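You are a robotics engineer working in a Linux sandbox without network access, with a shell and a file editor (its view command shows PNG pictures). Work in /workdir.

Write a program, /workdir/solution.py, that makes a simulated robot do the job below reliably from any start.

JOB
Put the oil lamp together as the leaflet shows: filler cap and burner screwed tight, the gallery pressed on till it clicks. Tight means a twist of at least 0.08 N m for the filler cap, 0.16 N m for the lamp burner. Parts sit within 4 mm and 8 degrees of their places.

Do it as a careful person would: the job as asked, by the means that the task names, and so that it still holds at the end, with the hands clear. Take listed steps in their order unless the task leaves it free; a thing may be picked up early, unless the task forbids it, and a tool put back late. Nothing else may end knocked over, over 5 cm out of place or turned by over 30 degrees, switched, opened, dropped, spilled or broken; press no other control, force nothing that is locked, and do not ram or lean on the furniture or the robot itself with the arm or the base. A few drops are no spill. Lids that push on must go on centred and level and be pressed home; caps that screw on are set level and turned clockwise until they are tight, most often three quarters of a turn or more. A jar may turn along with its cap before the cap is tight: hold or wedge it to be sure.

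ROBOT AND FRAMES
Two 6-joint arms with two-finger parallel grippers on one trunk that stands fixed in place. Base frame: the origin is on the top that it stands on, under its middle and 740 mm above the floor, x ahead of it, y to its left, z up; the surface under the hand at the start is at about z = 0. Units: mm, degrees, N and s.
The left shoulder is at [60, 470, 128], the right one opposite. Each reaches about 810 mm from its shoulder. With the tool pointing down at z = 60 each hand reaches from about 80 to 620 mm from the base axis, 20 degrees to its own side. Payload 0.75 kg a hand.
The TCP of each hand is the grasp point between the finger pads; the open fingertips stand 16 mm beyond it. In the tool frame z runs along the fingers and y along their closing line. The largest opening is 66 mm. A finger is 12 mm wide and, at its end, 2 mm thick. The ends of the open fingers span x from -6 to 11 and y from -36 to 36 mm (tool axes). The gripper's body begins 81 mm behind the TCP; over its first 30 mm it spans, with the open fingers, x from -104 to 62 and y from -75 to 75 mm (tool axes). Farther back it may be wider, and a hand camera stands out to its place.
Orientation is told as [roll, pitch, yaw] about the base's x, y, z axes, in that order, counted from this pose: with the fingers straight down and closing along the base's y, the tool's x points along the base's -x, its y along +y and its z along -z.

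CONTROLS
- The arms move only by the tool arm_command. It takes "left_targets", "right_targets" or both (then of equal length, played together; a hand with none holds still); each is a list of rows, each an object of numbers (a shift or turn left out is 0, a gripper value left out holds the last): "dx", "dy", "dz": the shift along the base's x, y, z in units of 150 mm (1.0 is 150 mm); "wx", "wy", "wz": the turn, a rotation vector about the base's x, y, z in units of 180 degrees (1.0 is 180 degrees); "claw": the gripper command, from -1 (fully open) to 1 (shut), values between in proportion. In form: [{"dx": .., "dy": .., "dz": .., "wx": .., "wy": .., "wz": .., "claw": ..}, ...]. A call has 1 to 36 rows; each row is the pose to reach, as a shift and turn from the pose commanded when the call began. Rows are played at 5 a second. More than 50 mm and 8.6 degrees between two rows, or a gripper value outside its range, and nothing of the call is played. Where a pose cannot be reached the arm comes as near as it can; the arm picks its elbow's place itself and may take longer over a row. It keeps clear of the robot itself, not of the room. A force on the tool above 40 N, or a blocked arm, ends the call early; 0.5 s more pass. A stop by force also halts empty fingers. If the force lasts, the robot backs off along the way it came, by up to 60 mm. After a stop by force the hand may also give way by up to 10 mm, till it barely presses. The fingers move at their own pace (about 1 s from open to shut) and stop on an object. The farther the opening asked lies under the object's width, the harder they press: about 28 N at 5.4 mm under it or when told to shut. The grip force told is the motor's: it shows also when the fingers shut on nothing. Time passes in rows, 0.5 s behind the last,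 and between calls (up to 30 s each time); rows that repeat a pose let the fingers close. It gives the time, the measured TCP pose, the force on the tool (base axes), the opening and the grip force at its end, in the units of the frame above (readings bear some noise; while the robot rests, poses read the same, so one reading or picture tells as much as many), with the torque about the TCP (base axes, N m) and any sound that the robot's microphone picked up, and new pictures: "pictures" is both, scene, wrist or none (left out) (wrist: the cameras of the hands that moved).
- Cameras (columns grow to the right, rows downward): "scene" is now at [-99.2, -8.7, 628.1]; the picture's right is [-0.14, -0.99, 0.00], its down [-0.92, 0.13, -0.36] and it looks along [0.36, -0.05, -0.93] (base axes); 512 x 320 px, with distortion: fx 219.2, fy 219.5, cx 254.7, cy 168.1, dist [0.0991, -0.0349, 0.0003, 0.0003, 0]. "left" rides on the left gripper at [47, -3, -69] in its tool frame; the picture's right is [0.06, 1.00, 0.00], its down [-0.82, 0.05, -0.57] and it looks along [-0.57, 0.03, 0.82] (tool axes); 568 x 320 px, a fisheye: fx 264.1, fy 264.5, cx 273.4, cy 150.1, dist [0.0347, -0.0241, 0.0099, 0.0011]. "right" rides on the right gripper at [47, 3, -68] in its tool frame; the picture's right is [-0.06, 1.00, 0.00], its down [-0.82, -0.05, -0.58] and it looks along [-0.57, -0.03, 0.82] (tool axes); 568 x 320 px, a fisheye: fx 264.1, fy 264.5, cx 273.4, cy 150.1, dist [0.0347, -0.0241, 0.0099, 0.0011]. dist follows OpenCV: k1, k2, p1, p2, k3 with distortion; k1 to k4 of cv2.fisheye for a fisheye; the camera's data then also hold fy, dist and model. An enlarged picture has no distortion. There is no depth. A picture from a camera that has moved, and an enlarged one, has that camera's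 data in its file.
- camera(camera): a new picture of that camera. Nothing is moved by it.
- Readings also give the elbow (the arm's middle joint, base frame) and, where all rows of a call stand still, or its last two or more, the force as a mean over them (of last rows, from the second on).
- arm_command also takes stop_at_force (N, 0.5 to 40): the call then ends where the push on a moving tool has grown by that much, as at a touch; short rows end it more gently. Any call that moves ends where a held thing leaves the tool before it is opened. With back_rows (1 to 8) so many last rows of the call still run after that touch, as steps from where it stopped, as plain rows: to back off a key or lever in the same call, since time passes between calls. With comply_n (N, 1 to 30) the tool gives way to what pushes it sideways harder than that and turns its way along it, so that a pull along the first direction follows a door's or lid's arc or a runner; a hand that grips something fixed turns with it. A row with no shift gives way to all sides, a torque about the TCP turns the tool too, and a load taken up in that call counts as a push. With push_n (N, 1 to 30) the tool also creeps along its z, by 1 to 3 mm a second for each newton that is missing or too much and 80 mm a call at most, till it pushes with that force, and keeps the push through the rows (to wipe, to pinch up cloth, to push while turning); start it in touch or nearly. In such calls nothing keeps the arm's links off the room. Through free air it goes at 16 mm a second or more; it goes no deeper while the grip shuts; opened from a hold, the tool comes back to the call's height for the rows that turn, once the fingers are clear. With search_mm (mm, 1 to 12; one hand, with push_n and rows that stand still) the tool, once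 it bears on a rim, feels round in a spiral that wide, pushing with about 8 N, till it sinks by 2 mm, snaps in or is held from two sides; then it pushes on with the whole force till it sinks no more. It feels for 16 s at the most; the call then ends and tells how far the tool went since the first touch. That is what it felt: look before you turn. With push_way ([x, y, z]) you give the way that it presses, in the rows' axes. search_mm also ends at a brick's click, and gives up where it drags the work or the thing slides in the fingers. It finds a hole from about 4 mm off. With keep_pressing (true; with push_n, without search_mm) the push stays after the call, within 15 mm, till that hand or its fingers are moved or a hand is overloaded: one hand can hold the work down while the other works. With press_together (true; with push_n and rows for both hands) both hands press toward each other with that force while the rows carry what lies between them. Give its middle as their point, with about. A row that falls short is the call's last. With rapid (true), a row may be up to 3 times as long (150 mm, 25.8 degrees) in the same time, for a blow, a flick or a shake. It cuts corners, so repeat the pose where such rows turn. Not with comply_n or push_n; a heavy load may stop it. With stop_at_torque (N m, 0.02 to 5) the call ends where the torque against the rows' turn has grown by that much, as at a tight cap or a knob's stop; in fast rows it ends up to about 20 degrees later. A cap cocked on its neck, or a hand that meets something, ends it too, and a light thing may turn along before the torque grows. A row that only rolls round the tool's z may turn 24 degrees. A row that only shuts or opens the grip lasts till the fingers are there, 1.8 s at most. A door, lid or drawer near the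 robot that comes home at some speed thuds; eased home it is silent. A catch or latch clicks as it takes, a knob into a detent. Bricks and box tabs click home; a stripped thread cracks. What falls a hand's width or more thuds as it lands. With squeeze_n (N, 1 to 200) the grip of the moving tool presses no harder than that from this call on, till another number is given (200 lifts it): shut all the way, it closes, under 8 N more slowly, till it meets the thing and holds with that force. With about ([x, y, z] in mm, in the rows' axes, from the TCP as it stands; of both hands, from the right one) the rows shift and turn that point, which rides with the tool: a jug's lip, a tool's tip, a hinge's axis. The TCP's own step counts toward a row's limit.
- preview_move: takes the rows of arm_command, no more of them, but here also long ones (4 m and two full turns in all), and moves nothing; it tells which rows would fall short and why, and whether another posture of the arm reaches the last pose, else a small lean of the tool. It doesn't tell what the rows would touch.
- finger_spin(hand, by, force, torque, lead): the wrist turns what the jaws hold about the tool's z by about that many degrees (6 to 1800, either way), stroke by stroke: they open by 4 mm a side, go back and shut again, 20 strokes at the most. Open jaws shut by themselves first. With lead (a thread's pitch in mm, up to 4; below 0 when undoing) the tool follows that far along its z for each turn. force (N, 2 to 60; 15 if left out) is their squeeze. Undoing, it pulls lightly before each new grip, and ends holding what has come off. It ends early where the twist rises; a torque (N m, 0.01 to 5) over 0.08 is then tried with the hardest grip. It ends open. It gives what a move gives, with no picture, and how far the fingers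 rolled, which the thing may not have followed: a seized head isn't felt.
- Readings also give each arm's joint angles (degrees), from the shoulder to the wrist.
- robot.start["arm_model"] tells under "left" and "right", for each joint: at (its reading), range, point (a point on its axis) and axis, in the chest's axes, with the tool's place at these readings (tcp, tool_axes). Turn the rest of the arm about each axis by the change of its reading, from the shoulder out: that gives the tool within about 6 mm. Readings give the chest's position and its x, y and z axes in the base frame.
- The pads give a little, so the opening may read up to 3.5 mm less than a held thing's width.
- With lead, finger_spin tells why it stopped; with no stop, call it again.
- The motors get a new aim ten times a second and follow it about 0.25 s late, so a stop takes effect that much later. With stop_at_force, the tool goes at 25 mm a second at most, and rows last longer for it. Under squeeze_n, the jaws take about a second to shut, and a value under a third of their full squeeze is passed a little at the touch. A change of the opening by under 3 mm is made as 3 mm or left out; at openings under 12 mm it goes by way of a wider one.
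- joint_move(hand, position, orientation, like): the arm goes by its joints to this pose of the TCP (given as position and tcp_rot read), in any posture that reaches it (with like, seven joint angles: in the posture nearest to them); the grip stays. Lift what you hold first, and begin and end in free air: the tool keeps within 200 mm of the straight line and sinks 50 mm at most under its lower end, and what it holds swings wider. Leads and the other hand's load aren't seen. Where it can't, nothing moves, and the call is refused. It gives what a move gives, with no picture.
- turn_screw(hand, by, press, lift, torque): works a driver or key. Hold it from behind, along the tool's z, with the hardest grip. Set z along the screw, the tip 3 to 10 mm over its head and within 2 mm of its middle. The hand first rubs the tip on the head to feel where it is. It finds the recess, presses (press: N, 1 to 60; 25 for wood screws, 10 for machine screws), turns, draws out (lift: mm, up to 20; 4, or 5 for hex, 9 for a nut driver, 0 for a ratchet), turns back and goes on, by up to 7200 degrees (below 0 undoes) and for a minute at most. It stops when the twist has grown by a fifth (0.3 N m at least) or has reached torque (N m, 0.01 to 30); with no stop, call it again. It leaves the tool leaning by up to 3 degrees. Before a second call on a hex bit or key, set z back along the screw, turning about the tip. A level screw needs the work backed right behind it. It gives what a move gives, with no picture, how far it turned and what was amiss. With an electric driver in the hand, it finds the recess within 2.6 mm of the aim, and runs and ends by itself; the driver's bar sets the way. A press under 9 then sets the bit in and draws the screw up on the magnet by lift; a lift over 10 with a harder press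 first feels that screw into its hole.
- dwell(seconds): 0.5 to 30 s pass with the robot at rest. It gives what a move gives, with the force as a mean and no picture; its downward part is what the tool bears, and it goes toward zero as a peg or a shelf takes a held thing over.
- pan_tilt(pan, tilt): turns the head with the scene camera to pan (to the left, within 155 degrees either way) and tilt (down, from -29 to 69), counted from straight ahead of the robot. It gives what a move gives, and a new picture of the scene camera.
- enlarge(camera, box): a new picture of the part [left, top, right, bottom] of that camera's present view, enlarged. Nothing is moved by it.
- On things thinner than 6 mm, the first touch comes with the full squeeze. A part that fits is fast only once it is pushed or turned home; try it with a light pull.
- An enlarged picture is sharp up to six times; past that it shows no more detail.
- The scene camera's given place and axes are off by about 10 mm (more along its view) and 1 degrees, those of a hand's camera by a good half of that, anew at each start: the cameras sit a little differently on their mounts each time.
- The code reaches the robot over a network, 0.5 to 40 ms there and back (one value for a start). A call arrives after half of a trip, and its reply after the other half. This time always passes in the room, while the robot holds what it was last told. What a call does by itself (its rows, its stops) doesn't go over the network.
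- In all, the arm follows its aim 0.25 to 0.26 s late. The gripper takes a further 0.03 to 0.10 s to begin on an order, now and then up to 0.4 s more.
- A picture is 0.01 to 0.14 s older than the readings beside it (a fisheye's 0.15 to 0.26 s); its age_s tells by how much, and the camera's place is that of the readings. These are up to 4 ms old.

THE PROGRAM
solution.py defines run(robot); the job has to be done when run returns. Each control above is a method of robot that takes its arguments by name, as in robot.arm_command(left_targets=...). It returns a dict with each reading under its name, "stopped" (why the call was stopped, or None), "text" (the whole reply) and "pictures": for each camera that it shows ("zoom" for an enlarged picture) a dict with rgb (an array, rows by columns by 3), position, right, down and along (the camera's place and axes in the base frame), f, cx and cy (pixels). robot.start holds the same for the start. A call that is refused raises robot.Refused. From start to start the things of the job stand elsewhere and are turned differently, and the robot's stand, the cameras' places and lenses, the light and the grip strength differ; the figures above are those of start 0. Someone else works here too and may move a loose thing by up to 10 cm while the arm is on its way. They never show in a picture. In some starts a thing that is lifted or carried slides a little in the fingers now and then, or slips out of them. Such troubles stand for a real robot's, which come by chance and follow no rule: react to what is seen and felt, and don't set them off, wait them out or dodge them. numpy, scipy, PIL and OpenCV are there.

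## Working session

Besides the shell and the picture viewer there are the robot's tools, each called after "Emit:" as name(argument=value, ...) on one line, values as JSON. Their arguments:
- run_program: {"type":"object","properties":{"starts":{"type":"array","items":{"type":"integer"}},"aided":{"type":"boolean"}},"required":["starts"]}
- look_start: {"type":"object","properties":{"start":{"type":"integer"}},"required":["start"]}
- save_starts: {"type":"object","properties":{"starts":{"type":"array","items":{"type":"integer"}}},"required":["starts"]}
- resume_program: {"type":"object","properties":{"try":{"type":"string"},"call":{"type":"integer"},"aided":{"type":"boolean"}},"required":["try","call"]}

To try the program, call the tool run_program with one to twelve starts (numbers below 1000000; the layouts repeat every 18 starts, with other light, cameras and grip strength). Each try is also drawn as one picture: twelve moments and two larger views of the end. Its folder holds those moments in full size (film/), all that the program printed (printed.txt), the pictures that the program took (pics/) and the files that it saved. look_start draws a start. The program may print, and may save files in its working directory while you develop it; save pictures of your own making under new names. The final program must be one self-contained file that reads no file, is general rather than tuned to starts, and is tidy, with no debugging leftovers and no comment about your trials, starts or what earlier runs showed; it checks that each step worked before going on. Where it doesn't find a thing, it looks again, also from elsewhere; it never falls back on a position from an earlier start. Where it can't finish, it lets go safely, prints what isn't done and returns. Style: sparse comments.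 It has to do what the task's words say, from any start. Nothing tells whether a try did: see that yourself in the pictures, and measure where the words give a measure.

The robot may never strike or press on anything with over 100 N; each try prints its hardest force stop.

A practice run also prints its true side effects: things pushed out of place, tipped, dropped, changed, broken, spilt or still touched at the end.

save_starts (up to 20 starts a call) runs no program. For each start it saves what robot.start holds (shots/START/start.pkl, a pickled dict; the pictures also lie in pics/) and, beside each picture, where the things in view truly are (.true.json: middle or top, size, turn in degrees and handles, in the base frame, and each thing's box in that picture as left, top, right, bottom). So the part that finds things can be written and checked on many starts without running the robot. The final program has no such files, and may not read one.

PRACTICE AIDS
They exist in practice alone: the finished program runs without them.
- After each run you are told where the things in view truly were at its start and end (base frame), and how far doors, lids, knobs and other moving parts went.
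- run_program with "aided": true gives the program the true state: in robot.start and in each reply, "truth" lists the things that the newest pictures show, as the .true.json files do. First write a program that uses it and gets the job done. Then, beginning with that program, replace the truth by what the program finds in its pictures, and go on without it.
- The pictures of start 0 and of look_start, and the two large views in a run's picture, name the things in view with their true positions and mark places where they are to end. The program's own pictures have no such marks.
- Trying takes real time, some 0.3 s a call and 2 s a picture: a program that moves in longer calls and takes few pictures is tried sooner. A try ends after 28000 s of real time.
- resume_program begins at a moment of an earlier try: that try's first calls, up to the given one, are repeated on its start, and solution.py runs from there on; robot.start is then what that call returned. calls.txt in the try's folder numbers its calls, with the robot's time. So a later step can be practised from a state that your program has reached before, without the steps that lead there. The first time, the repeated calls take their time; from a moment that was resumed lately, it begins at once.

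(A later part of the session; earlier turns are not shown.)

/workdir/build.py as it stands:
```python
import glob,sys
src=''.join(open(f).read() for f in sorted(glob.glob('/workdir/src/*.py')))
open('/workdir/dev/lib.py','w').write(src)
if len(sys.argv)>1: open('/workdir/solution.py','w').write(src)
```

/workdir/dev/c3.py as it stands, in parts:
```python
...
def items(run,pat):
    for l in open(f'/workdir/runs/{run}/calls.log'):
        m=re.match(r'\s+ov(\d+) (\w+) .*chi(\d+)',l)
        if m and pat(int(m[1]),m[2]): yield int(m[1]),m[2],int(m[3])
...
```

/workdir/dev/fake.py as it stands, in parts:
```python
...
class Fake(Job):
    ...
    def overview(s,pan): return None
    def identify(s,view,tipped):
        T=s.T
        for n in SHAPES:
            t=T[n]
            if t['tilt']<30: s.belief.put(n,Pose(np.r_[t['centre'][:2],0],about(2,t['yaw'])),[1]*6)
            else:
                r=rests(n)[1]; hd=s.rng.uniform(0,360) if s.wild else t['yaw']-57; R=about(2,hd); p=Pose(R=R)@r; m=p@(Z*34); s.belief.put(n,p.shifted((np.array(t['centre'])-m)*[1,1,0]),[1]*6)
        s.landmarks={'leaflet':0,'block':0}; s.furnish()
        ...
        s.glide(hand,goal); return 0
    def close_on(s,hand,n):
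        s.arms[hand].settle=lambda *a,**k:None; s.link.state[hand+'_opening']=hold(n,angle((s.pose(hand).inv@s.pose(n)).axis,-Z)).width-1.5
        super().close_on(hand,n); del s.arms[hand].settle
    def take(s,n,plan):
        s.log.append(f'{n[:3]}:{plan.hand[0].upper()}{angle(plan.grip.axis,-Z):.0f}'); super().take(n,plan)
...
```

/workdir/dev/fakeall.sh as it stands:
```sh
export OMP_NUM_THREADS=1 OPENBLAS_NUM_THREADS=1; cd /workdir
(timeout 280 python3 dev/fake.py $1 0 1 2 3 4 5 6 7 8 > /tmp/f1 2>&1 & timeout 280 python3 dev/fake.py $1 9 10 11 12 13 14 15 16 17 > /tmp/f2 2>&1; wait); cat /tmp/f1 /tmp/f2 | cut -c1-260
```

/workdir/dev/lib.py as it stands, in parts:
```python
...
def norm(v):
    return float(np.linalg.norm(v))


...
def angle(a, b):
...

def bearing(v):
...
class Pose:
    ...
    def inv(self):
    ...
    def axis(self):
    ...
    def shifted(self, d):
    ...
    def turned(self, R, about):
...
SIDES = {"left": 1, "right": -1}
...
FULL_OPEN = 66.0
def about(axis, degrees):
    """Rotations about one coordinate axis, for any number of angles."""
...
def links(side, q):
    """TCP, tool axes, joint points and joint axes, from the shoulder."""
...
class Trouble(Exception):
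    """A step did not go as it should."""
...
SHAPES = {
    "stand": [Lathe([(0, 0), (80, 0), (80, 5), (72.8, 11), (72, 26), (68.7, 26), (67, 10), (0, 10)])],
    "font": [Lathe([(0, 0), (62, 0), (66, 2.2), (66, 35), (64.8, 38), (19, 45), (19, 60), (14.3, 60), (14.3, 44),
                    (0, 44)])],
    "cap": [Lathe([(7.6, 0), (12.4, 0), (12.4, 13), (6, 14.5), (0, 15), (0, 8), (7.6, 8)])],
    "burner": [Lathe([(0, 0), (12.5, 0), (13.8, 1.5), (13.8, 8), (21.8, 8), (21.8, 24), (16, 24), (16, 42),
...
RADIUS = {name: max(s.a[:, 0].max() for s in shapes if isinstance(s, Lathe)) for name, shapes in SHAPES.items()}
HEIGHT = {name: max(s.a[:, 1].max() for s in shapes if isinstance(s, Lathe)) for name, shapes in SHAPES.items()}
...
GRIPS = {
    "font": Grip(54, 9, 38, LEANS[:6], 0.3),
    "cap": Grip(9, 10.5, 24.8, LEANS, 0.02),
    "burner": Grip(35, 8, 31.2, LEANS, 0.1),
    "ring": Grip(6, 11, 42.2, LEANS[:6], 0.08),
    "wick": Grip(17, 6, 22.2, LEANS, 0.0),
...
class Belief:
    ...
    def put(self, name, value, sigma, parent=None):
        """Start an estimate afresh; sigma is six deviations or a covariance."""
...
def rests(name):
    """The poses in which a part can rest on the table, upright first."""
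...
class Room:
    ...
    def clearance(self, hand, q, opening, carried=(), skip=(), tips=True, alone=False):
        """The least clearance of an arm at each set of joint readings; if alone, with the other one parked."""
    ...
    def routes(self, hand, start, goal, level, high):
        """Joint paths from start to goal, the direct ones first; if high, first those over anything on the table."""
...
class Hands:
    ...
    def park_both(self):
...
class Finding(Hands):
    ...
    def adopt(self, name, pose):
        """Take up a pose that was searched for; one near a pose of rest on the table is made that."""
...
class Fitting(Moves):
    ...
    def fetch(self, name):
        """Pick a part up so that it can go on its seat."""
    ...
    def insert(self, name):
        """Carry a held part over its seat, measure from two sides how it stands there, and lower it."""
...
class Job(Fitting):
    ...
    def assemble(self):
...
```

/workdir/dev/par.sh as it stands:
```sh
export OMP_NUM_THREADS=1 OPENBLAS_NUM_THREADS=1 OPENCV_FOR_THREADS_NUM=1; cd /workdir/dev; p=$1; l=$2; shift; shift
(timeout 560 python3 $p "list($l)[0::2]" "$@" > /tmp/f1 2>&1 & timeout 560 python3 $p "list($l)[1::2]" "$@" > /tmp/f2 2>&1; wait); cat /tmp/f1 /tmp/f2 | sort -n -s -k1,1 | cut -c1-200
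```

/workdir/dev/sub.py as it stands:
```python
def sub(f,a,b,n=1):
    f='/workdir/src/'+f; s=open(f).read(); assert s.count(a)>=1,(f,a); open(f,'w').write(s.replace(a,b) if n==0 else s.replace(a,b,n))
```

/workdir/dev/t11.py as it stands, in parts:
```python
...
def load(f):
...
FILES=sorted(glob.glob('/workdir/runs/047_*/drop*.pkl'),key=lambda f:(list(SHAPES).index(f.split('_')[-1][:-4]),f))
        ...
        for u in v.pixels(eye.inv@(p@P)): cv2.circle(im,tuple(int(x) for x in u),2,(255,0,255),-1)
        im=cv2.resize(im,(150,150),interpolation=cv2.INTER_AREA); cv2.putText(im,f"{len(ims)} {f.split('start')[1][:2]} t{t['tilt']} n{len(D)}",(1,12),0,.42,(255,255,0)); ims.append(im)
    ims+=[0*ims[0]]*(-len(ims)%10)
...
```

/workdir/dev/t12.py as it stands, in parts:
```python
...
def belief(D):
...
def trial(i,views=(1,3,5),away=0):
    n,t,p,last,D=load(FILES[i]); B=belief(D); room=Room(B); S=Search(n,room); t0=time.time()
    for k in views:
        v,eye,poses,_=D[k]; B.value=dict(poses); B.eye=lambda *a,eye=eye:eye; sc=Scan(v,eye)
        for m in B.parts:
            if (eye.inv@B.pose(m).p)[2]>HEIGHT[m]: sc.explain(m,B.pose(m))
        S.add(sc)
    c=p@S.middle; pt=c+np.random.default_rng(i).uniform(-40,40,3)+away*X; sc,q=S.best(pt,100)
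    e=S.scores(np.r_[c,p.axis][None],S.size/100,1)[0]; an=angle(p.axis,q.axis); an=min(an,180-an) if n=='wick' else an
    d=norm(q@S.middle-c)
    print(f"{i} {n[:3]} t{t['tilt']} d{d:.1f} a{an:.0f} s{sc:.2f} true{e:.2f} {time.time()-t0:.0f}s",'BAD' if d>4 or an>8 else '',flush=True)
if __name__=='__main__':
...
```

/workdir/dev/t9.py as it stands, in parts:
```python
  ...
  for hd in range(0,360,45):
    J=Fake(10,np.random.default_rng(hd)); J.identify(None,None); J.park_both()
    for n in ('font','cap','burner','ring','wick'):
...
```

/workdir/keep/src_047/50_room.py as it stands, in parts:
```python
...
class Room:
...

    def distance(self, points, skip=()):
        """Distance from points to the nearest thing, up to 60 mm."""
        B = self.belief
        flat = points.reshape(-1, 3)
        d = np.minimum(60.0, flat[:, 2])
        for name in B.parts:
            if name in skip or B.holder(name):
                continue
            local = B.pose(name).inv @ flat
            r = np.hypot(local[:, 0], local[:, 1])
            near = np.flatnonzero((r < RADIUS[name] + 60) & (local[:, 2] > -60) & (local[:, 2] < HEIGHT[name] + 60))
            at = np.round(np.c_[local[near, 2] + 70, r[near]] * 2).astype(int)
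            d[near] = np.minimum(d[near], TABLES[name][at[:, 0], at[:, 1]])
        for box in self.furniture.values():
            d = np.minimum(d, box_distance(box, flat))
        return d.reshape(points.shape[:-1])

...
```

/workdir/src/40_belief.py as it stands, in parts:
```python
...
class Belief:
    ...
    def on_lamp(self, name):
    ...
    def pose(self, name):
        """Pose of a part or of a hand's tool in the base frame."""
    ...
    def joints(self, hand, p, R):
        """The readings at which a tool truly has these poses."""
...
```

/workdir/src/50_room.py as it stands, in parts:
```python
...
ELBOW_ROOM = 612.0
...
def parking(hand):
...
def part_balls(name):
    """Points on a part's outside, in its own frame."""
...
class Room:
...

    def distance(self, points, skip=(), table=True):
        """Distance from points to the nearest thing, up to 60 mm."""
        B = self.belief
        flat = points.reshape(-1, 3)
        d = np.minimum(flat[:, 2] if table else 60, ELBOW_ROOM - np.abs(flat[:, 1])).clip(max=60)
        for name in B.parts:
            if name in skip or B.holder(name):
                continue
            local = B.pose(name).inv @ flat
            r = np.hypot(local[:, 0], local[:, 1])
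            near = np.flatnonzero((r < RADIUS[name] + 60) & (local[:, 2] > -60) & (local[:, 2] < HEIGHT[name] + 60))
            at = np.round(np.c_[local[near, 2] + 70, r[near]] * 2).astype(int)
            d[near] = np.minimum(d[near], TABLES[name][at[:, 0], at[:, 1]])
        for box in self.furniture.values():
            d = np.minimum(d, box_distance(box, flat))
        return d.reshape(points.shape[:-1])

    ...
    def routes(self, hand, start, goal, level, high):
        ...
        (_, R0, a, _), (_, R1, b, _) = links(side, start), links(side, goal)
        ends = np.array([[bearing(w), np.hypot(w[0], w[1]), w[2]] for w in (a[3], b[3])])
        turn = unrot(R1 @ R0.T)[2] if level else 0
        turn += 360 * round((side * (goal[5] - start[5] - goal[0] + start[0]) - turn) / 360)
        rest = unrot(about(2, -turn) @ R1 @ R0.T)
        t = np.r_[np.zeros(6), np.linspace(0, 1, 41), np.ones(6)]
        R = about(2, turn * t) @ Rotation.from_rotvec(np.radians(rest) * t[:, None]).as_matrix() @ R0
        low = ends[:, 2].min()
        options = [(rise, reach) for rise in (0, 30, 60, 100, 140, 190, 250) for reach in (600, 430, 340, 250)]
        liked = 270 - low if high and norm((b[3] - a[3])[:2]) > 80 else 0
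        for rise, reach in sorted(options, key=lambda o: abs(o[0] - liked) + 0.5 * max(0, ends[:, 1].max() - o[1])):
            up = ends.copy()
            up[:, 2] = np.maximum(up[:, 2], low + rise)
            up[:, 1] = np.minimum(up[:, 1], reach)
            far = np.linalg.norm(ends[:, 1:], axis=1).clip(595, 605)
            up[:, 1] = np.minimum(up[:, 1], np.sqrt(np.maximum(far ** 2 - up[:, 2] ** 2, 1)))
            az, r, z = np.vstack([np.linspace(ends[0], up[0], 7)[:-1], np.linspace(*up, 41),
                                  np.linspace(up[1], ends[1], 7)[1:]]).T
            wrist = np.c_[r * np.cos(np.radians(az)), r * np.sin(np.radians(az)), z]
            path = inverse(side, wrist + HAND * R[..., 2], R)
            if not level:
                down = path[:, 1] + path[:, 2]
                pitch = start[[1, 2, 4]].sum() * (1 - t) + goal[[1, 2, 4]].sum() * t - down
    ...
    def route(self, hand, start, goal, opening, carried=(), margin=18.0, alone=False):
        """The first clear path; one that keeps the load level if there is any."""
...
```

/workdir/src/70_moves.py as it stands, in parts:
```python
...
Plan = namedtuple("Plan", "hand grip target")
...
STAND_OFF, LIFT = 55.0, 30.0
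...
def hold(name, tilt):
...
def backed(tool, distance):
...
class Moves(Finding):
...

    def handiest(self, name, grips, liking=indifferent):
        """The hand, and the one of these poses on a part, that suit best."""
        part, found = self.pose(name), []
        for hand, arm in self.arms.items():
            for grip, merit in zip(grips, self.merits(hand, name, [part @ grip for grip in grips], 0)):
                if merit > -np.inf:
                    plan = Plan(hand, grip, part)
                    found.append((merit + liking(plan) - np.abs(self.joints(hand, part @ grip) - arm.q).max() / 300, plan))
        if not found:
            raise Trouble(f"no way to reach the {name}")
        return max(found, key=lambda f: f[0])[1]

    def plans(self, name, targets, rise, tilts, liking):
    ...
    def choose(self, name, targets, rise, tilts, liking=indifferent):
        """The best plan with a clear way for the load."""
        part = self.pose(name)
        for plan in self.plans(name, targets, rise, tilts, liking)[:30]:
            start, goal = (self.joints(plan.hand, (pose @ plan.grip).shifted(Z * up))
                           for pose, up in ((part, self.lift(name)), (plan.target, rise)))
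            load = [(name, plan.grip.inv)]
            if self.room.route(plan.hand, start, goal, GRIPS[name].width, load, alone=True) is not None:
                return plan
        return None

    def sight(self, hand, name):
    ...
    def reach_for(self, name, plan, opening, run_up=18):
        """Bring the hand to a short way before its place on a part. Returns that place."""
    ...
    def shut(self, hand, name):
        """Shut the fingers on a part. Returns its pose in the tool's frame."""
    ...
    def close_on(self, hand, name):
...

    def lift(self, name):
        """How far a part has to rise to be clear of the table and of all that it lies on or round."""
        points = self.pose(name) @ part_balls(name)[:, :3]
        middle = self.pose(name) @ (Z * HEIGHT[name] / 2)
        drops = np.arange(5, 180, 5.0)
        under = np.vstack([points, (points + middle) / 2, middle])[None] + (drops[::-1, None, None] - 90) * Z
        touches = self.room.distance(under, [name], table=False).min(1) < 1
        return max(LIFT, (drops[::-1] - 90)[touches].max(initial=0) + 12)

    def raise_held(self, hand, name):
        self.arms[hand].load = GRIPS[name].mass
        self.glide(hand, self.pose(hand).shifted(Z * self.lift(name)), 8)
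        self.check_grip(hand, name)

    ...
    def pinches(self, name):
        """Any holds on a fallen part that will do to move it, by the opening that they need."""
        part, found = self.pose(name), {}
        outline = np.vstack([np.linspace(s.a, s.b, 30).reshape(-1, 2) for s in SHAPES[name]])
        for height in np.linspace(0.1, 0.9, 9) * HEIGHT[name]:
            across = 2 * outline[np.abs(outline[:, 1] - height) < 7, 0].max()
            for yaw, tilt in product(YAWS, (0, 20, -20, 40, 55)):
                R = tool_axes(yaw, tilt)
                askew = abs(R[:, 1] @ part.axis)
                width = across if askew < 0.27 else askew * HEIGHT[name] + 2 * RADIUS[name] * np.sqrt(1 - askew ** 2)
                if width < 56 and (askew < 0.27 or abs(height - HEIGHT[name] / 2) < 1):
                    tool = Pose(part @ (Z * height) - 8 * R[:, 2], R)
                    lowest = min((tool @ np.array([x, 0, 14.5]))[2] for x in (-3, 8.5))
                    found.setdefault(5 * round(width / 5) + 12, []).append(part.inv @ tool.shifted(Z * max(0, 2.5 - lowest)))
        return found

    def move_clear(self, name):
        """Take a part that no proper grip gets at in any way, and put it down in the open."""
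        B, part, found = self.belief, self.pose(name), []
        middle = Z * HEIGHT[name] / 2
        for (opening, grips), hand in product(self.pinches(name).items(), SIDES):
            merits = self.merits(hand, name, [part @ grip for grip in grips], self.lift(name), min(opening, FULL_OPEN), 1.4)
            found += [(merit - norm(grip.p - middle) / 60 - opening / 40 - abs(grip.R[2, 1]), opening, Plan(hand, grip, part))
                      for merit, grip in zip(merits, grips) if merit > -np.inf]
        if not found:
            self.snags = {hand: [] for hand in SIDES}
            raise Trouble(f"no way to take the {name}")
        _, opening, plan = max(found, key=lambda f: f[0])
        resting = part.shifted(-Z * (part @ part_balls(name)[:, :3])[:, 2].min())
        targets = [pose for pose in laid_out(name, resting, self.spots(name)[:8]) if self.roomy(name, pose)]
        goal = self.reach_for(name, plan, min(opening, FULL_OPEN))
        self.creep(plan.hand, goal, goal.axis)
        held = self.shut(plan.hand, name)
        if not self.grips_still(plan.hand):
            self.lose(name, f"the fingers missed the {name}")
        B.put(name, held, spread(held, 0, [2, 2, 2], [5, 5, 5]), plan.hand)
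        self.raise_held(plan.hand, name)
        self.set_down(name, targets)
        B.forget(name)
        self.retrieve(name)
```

```bash
cd /workdir && python3 - <<'E'
import sys; sys.path.insert(0,'/workdir/dev')
from sub import sub
sub('50_room.py','def distance(self, points, skip=(), table=True):','def distance(self, points, skip=()):')
sub('50_room.py','np.minimum(flat[:, 2] if table else 60, ELBOW_ROOM','np.minimum(flat[:, 2], ELBOW_ROOM')
s=open('/workdir/src/70_moves.py').read()
a=s.index('    def lift(self'); b=s.index('    def raise_held')
s=s[:a]+'''    def lift(self, name):
        """How far a part has to rise to be clear of the table, and of the lamp if it lies on or round that."""
        B, points = self.belief, self.pose(name) @ part_balls(name)[:, :3]
        aside = norm((points.mean(0) - self.pose("stand").p)[:2]) - RADIUS[name]
        tops = [self.pose(other).p[2] + HEIGHT[other] for other in B.parts if B.on_lamp(other) and RADIUS[other] > aside + 3]
        return max([LIFT] + [top + 10 - points[:, 2].min() for top in tops])

'''+s[b:]
open('/workdir/src/70_moves.py','w').write(s)
s=open('/workdir/dev/fake.py').read()
s=s.replace('def identify(s,view,tipped):','def identify(s,view):')
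s=s.replace('''    def close_on(s,hand,n):
        s.arms[hand].settle=lambda *a,**k:None; s.link.state[hand+'_opening']=hold(n,angle((s.pose(hand).inv@s.pose(n)).axis,-Z)).width-1.5
        super().close_on(hand,n); del s.arms[hand].settle
''','''    def shut(s,hand,n):
        s.arms[hand].settle=lambda *a,**k:None; s.link.state[hand+'_opening']=hold(n,angle((s.pose(hand).inv@s.pose(n)).axis,-Z)).width-1.5
        r=super().shut(hand,n); del s.arms[hand].settle; return r
    def move_clear(s,n):
        s.log.append('CLEAR'); super().move_clear(n)
    def set_down(s,n,t):
        super().set_down(n,t); s.put_at=s.pose(n)
    def retrieve(s,n):
        p=s.put_at; m=Z*HEIGHT[n]/2; r=min(rests(n),key=lambda r:abs(angle(r.axis,Z)-angle(p.axis,Z))).turned(about(2,bearing(p.axis)),0)
        s.belief.put(n,r.shifted((p@m-r@m)*[1,1,0]),[1]*6)
''')
open('/workdir/dev/fake.py','w').write(s)
E
cat > dev/t14.py <<'E'
# planning of fetch for recorded drops (poses from oracle)
from fake import *
from t11 import FILES
for i in eval(sys.argv[1]):
    n,t,c,p,last,D=pickle.load(open(FILES[i],'rb')); st=int(FILES[i].split('start')[1][:2])
    J=Fake(st%18,np.random.default_rng(i)); J.identify(None); J.park_both(); B=J.belief
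    poses,val,par=D[-1][2:5]
    for m in SHAPES:
        if m in poses: B.put(m,val[m],[.3]*6,par[m])
        elif m!=n: del B.value[m]
    J.adopt(n,p if not(n=='wick' and p.axis[2]<0) else p@Pose(Z*HEIGHT[n],about(1,180))); t0=time.time()
    try: J.fetch(n); J.insert(n); e='ok'
    except Trouble as x: e=x
    print(i,f"t{t['tilt']}",' '.join(J.log),e,f'{time.time()-t0:.0f}s',flush=True)
E
python3 build.py && bash dev/par.sh t14.py 'range(50)' | paste - - 
```

```text
0 t16 fon:L0 ok 1s	1 t13 fon:L10 ok 2s
2 t17 fon:L0 ok 1s	3 t14 fon:L10 ok 1s
4 t0 fon:R20 ok 1s	5 t15 fon:L0 ok 1s
6 t0 fon:L0 ok 1s	7 t0 fon:L0 ok 2s
8 t0 cap:L0 ok 1s	9 t180 cap:R135 cap:R58 cap:R0 ok 2s
10 t180 cap:L135 cap:R58 cap:L0 ok 5s	11 t34 cap:L25 cap:L50 cap:L0 ok 3s
12 t6 cap:R0 ok 1s	13 t180 cap:L135 cap:L50 cap:L0 ok 2s
14 t0 cap:R0 ok 1s	15 t180 cap:R135 cap:R58 cap:R0 ok 3s
16 t109 bur:R118 bur:R62 bur:R0 ok 4s	17 t109 bur:R62 bur:R0 ok 2s
18 t109 bur:R62 bur:L0 ok 2s	19 t109 bur:R62 no clear way for the right arm 2s
20 t109 bur:L66 bur:L0 ok 2s	21 t109 CLEAR bur:R62 bur:R0 ok 20s
22 t109 bur:R62 bur:R0 ok 2s	23 t0 rin:L10 ok 1s
24 t26 rin:L0 ok 1s	25 t28 rin:R20 ok 1s
26 t13 rin:L0 ok 1s	27 t25 rin:L10 ok 1s
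28 t180 wic:R10 ok 1s	29 t140 wic:L54 ok 1s
30 t90 wic:R90 wic:R54 ok 3s	31 t1 wic:L10 ok 1s
32 t90 wic:R90 wic:R54 ok 4s	33 t79 spr:L54 ok 1s
34 t79 CLEAR spr:L54 ok 10s	35 t79 spr:R54 ok 0s
36 t79 spr:R40 spr:R54 ok 3s	37 t79 spr:R70 ok 1s
38 t0 gal:R10 ok 1s	39 t8 gal:L10 ok 1s
40 t180 gal:R135 gal:R54 ok 2s	41 t6 gal:R0 ok 1s
42 t95 CLEAR chi:L54 ok 14s	43 t95 CLEAR chi:L50 ok 15s
44 t95 chi:R54 ok 1s	45 t95 chi:R54 ok 1s
46 t116 sha:R106 sha:R54 ok 3s	47 t116 sha:R106 sha:R54 ok 3s
48 t116 sha:R106 sha:R70 ok 5s	49 t14 sha:R60 ok 1s
```

```bash
cd /workdir && bash dev/fakeall.sh 1
```

```text
0 15s 1640 fon:L0 cap:R0x4e87 bur:R108 bur:R66 bur:L0x4e65 rin:L0 wic:R0 spr:R10 gal:R10+r0 chi:R30 sha:R60
1 33s 1860 fon:L0 cap:R10 cap:L0x5e108 bur:R108 bur:R62 bur:R0x5e50 rin:L0 wic:R10 spr:R10 gal:R10+l0 chi:R30 sha:R60
2 17s 1816 fon:L10 cap:R0x4e51 bur:R128 bur:R62 bur:R0x5e60 rin:L0 wic:L0 spr:L0 gal:R10+l0 chi:R30 sha:R60
3 15s 1787 fon:L0 cap:R0x4e48 bur:R108 bur:R62 bur:L0x5e88 rin:L0 wic:R20 spr:L0 gal:R20+l0 chi:R30 sha:R60
4 13s 1658 fon:L0 cap:R0x5e82 bur:R62 bur:R0x4e60 rin:L10 wic:R10 spr:L10 gal:R10+r0 chi:L30 sha:R60
5 12s 1723 fon:L10 cap:L10 cap:R0x4e88 bur:R62 bur:R0x5e71 rin:L20 wic:R0 spr:L20 gal:R10+r0 chi:R30 sha:R60
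6 12s 1818 fon:L0 cap:R0 cap:L0x5e85 bur:L108 bur:R66 bur:L0x5e64 rin:L0 wic:R40 spr:L30 gal:R30+l0 chi:L30 sha:R60
7 11s 1749 fon:L0 cap:R0 cap:L0x5e82 bur:R62 bur:L0x4e60 rin:L10 wic:L30 spr:L10 gal:L40+l0 chi:R40 sha:R60
8 13s 1736 fon:L0 cap:L10 cap:L0x4e87 bur:R108 bur:R62 bur:L0x5e85 rin:L0 wic:R20 spr:L20 gal:L20+l0 chi:L30 sha:R60
9 10s 1798 fon:L0 cap:L0x5e77 bur:R108 bur:R62 bur:L0x5e53 rin:L10 wic:R40 spr:L10 gal:L10+l12 chi:R50 sha:R60
10 19s 494 fon:L0 cap:L0x5e78 bur:R62 bur:R62 bur:R62 bur:R62 bur:R62 bur:R62 bur:R62 bur:R62 Trying again: no clear way for the right arm. Trying again: no clear way for the right arm. Trying again: no clear way for the right arm. Trying again: no clear way f
11 9s 1630 fon:L20 cap:R0x5e85 bur:R62 bur:R0x5e65 rin:L30 wic:R10 spr:R10 gal:R10+r0 chi:R30 sha:R60
12 11s 1711 fon:L20 cap:R0x4e88 bur:R118 bur:R62 bur:R0x5e72 rin:L20 wic:R0 spr:R0 gal:R0+r0 chi:R30 sha:R60
13 11s 1720 fon:L0 cap:L0x5e86 bur:L158 bur:L62 bur:L0x5e65 rin:L0 wic:L10 spr:L10 gal:R30+l0 chi:L40 sha:R60
14 10s 1606 fon:L0 cap:L0x5e77 bur:R62 bur:R0x5e47 rin:L10 wic:R10 spr:R40 gal:R10+r12 chi:R30 sha:R60
15 15s 1715 fon:L0 cap:R0x4e87 bur:R62 bur:R0x5e74 rin:L0 wic:L0 spr:R0 gal:R0+r0 chi:L30 sha:R60
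16 11s 1594 fon:L0 cap:R0x4e92 bur:R0x5e81 rin:L0 wic:R0 spr:R0 gal:R0+r0 chi:R30 sha:R60
17 20s 1700 fon:L0 cap:R0 cap:L0x4e112 bur:R66 bur:L0x5e98 rin:L0 wic:L0 spr:L20 gal:R30+l0 chi:L30 sha:R60
```

```bash
cd /workdir && cat > /tmp/a.py <<'E'
import sys; sys.path.insert(0,'/workdir/dev')
from fake import *
J=Fake(10,np.random.default_rng(110))
_t=Fake.travel
def travel(s,hand,goal,*a,**k):
    try: _t(s,hand,goal,*a,**k)
    except Trouble:
        q=s.joints(hand,goal) if isinstance(goal,Pose) else goal; a=s.arms[hand]
        print('from',a.q,'to',q,'elbow',links(a.side,q)[2][2]+a.shoulder,'wrist',links(a.side,q)[2][3]+a.shoulder, s.room.clearance(hand,np.array([a.q,q]),66))
        for lev in (False,True):
          for path in list(s.room.routes(hand,a.q,q,lev,True))[:3]: print(lev,np.round(s.room.clearance(hand,path,66)[::3]).astype(int))
        import traceback; traceback.print_stack(limit=3); sys.exit()
Fake.travel=travel
J.assemble()
E
python3 /tmp/a.py 2>&1 | cut -c1-200 | head -30
```

```text
  File "/workdir/dev/lib.py", line 1934, in grasp
    goal = self.reach_for(name, plan, loose_opening(name, angle(plan.grip.axis, -Z)))
  File "/workdir/dev/lib.py", line 1903, in reach_for
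    self.travel(hand, backed(self.pose(name) @ plan.grip, STAND_OFF), FULL_OPEN)
  File "/tmp/a.py", line 12, in travel
    import traceback; traceback.print_stack(limit=3); sys.exit()
The font is on.
The cap is on.
from [  5.5 -38.3 114.8  -1.3 104.1   6.3] to [124.4 -10.5 151.8 -53.1  63.7 -42.2] elbow [  57.7 -466.2  433.9] wrist [ -48.1 -311.6  199.6] [60.  20.2]
False [ 60  60  60  60  60  60  10  -4 -14 -21 -24 -25 -22 -16  -8   3  60  36]
False [ 60  60  60  60  60  60  10  -4 -14 -21 -24 -25 -22 -16  -8   3  60  36]
False [ 60  60  60  60  60  60  10  -4 -14 -21 -24 -25 -22 -16  -8   3  60  36]
True [ 60  60  60  60  60  60  10  -4 -14 -21 -24 -25 -22 -16  -8   3  60  24]
True [ 60  60  60  60  60  60  10  -4 -14 -21 -24 -25 -22 -16  -8   3  60  24]
True [ 60  60  60  60  60  60  10  -4 -14 -21 -24 -25 -22 -16  -8   3  60  24]
Not put on: burner, ring, wick, spreader, gallery, chimney, shade.
```

```bash
cd /workdir && python3 - <<'E'
import sys; sys.path.insert(0,'/workdir/dev')
from sub import sub
sub('50_room.py','''        options = [(rise, reach) for rise in (0, 30, 60, 100, 140, 190, 250) for reach in (600, 430, 340, 250)]
        liked = 270 - low if high and norm((b[3] - a[3])[:2]) > 80 else 0
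        for rise, reach in sorted(options, key=lambda o: abs(o[0] - liked) + 0.5 * max(0, ends[:, 1].max() - o[1])):
            up = ends.copy()
            up[:, 2] = np.maximum(up[:, 2], low + rise)
            up[:, 1] = np.minimum(up[:, 1], reach)
''','''        liked = 270 - low if high and norm((b[3] - a[3])[:2]) > 80 else 0
        bounds = [(0, 600), (0, 430), (0, 340), (0, 250), (260, 600), (330, 600)]
        options = {(rise, *ends[:, 1].clip(*bound)) for rise in (0, 30, 60, 100, 140, 190, 250) for bound in bounds}
        for rise, *radii in sorted(options, key=lambda o: abs(o[0] - liked) + 0.5 * np.abs(ends[:, 1] - o[1:]).max()):
            up = np.c_[ends[:, 0], radii, np.maximum(ends[:, 2], low + rise)]
''')
sub('70_moves.py','''            if self.room.route(plan.hand, start, goal, GRIPS[name].width, load, alone=True) is not None:
                return plan
        return None
''','''            if self.room.route(plan.hand, start, goal, GRIPS[name].width, load, alone=True) is not None \\
                    and self.gets_to(name, plan):
                return plan
        return None
''')
sub('70_moves.py','''    def handiest(self''','''    def gets_to(self, name, plan):
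        start, goal = (self.joints(plan.hand, pose)
                       for pose in (parking(plan.hand), backed(self.pose(name) @ plan.grip, STAND_OFF)))
        return self.room.route(plan.hand, start, goal, FULL_OPEN, alone=True) is not None

    def first_reached(self, name, rated):
        """The best of these rated plans to which there is a clear way."""
        for _, plan in sorted(rated, key=lambda r: -r[0])[:40]:
            if self.gets_to(name, plan):
                return plan
        self.snags = {hand: [] for hand in SIDES}
        raise Trouble(f"no way to reach the {name}")

    def handiest(self''')
sub('70_moves.py','''        if not found:
            raise Trouble(f"no way to reach the {name}")
        return max(found, key=lambda f: f[0])[1]
''','''        return self.first_reached(name, found)
''')
sub('70_moves.py','''        B, part, found = self.belief, self.pose(name), []
        middle = Z * HEIGHT[name] / 2
        for (opening, grips), hand in product(self.pinches(name).items(), SIDES):
            merits = self.merits(hand, name, [part @ grip for grip in grips], self.lift(name), min(opening, FULL_OPEN), 1.4)
            found += [(merit - norm(grip.p - middle) / 60 - opening / 40 - abs(grip.R[2, 1]), opening, Plan(hand, grip, part))
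                      for merit, grip in zip(merits, grips) if merit > -np.inf]
        if not found:
            self.snags = {hand: [] for hand in SIDES}
            raise Trouble(f"no way to take the {name}")
        _, opening, plan = max(found, key=lambda f: f[0])
''','''        B, part, pinches, found = self.belief, self.pose(name), self.pinches(name), []
        middle = Z * HEIGHT[name] / 2
        for (opening, grips), hand in product(pinches.items(), SIDES):
            merits = self.merits(hand, name, [part @ grip for grip in grips], self.lift(name), opening, patience=1.4)
            found += [(merit - norm(grip.p - middle) / 60 - opening / 40 - abs(grip.R[2, 1]), Plan(hand, grip, part))
                      for merit, grip in zip(merits, grips) if merit > -np.inf]
        plan = self.first_reached(name, found)
''')
sub('70_moves.py','''        goal = self.reach_for(name, plan, min(opening, FULL_OPEN))
''','''        goal = self.reach_for(name, plan, next(opening for opening in pinches if plan.grip in pinches[opening]))
''')
sub('70_moves.py','''                    found.setdefault(5 * round(width / 5) + 12, []).append(part.inv @ tool.shifted(Z * max(0, 2.5 - lowest)))
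''','''                    opening = min(FULL_OPEN, 5 * round(width / 5) + 12)
                    found.setdefault(opening, []).append(part.inv @ tool.shifted(Z * max(0, 2.5 - lowest)))
''')
E
python3 build.py && bash dev/par.sh t14.py 'range(50)' | grep -v ' ok '; bash dev/fakeall.sh 1 | cut -c1-150 | awk '{print $1,$2,$3, ($0 ~ /Trying|Giving/ ? $0 : "")}' | paste -s
```

```text
0 14s 1640 	1 31s 1869 	2 14s 1831 	3 11s 1804 	4 13s 1665 	5 12s 1723 	6 13s 1818 	7 11s 1749 	8 12s 1764 	9 10s 1798 	10 11s 1642 	11 10s 1630 	12 12s 1711 	13 11s 1720 	14 11s 1608 	15 13s 1737 	16 13s 1609 	17 14s 1727 
```

```bash
cd /workdir && sed -i 's/J.identify(None,None)/J.identify(None)/' dev/t9.py && (timeout 250 python3 dev/t9.py spreader 178,90 | paste - - - - | cut -c1-330) 
```

```text
(no output)
```

```bash
cd /workdir && wc -l src/* && cat solution.py && ls dev
```

```text
    83 src/10_geom.py
   206 src/20_arm.py
   159 src/30_vision.py
    63 src/35_parts.py
   272 src/40_belief.py
   204 src/45_scan.py
   190 src/50_room.py
   104 src/55_search.py
   236 src/60_hands.py
   238 src/65_find.py
   358 src/70_moves.py
   204 src/75_fit.py
   171 src/80_job.py
  2488 total
import sys; sys.path.insert(0,'/workdir/dev')
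from drop2 import *
def run(robot): drops(robot)
__pycache__
an1.py
an10.py
an11.py
an12.py
an13.py
an2.py
an3.py
an4.py
an5.py
an6.py
an7.py
an8.py
an9.py
base.py
c1.py
c2.py
c3.py
d6.py
d7.py
det0.py
det1.py
det2.py
det3.py
det4.py
det5.py
drop.py
drop2.py
f1.py
f2.py
f3.py
fake.py
fakeall.sh
fing_0left.npz
fing_0right.npz
fing_10left.npz
fing_10right.npz
fitlib.py
go.py
harness.py
heads.py
lib.py
log.py
m2.py
mont.py
off.py
par.sh
prof.py
pv.py
pv2.py
pv3.py
pv4.py
steps.py
sub.py
t1.py
t10.py
t11.py
t12.py
t13.py
t14.py
t9.py
```

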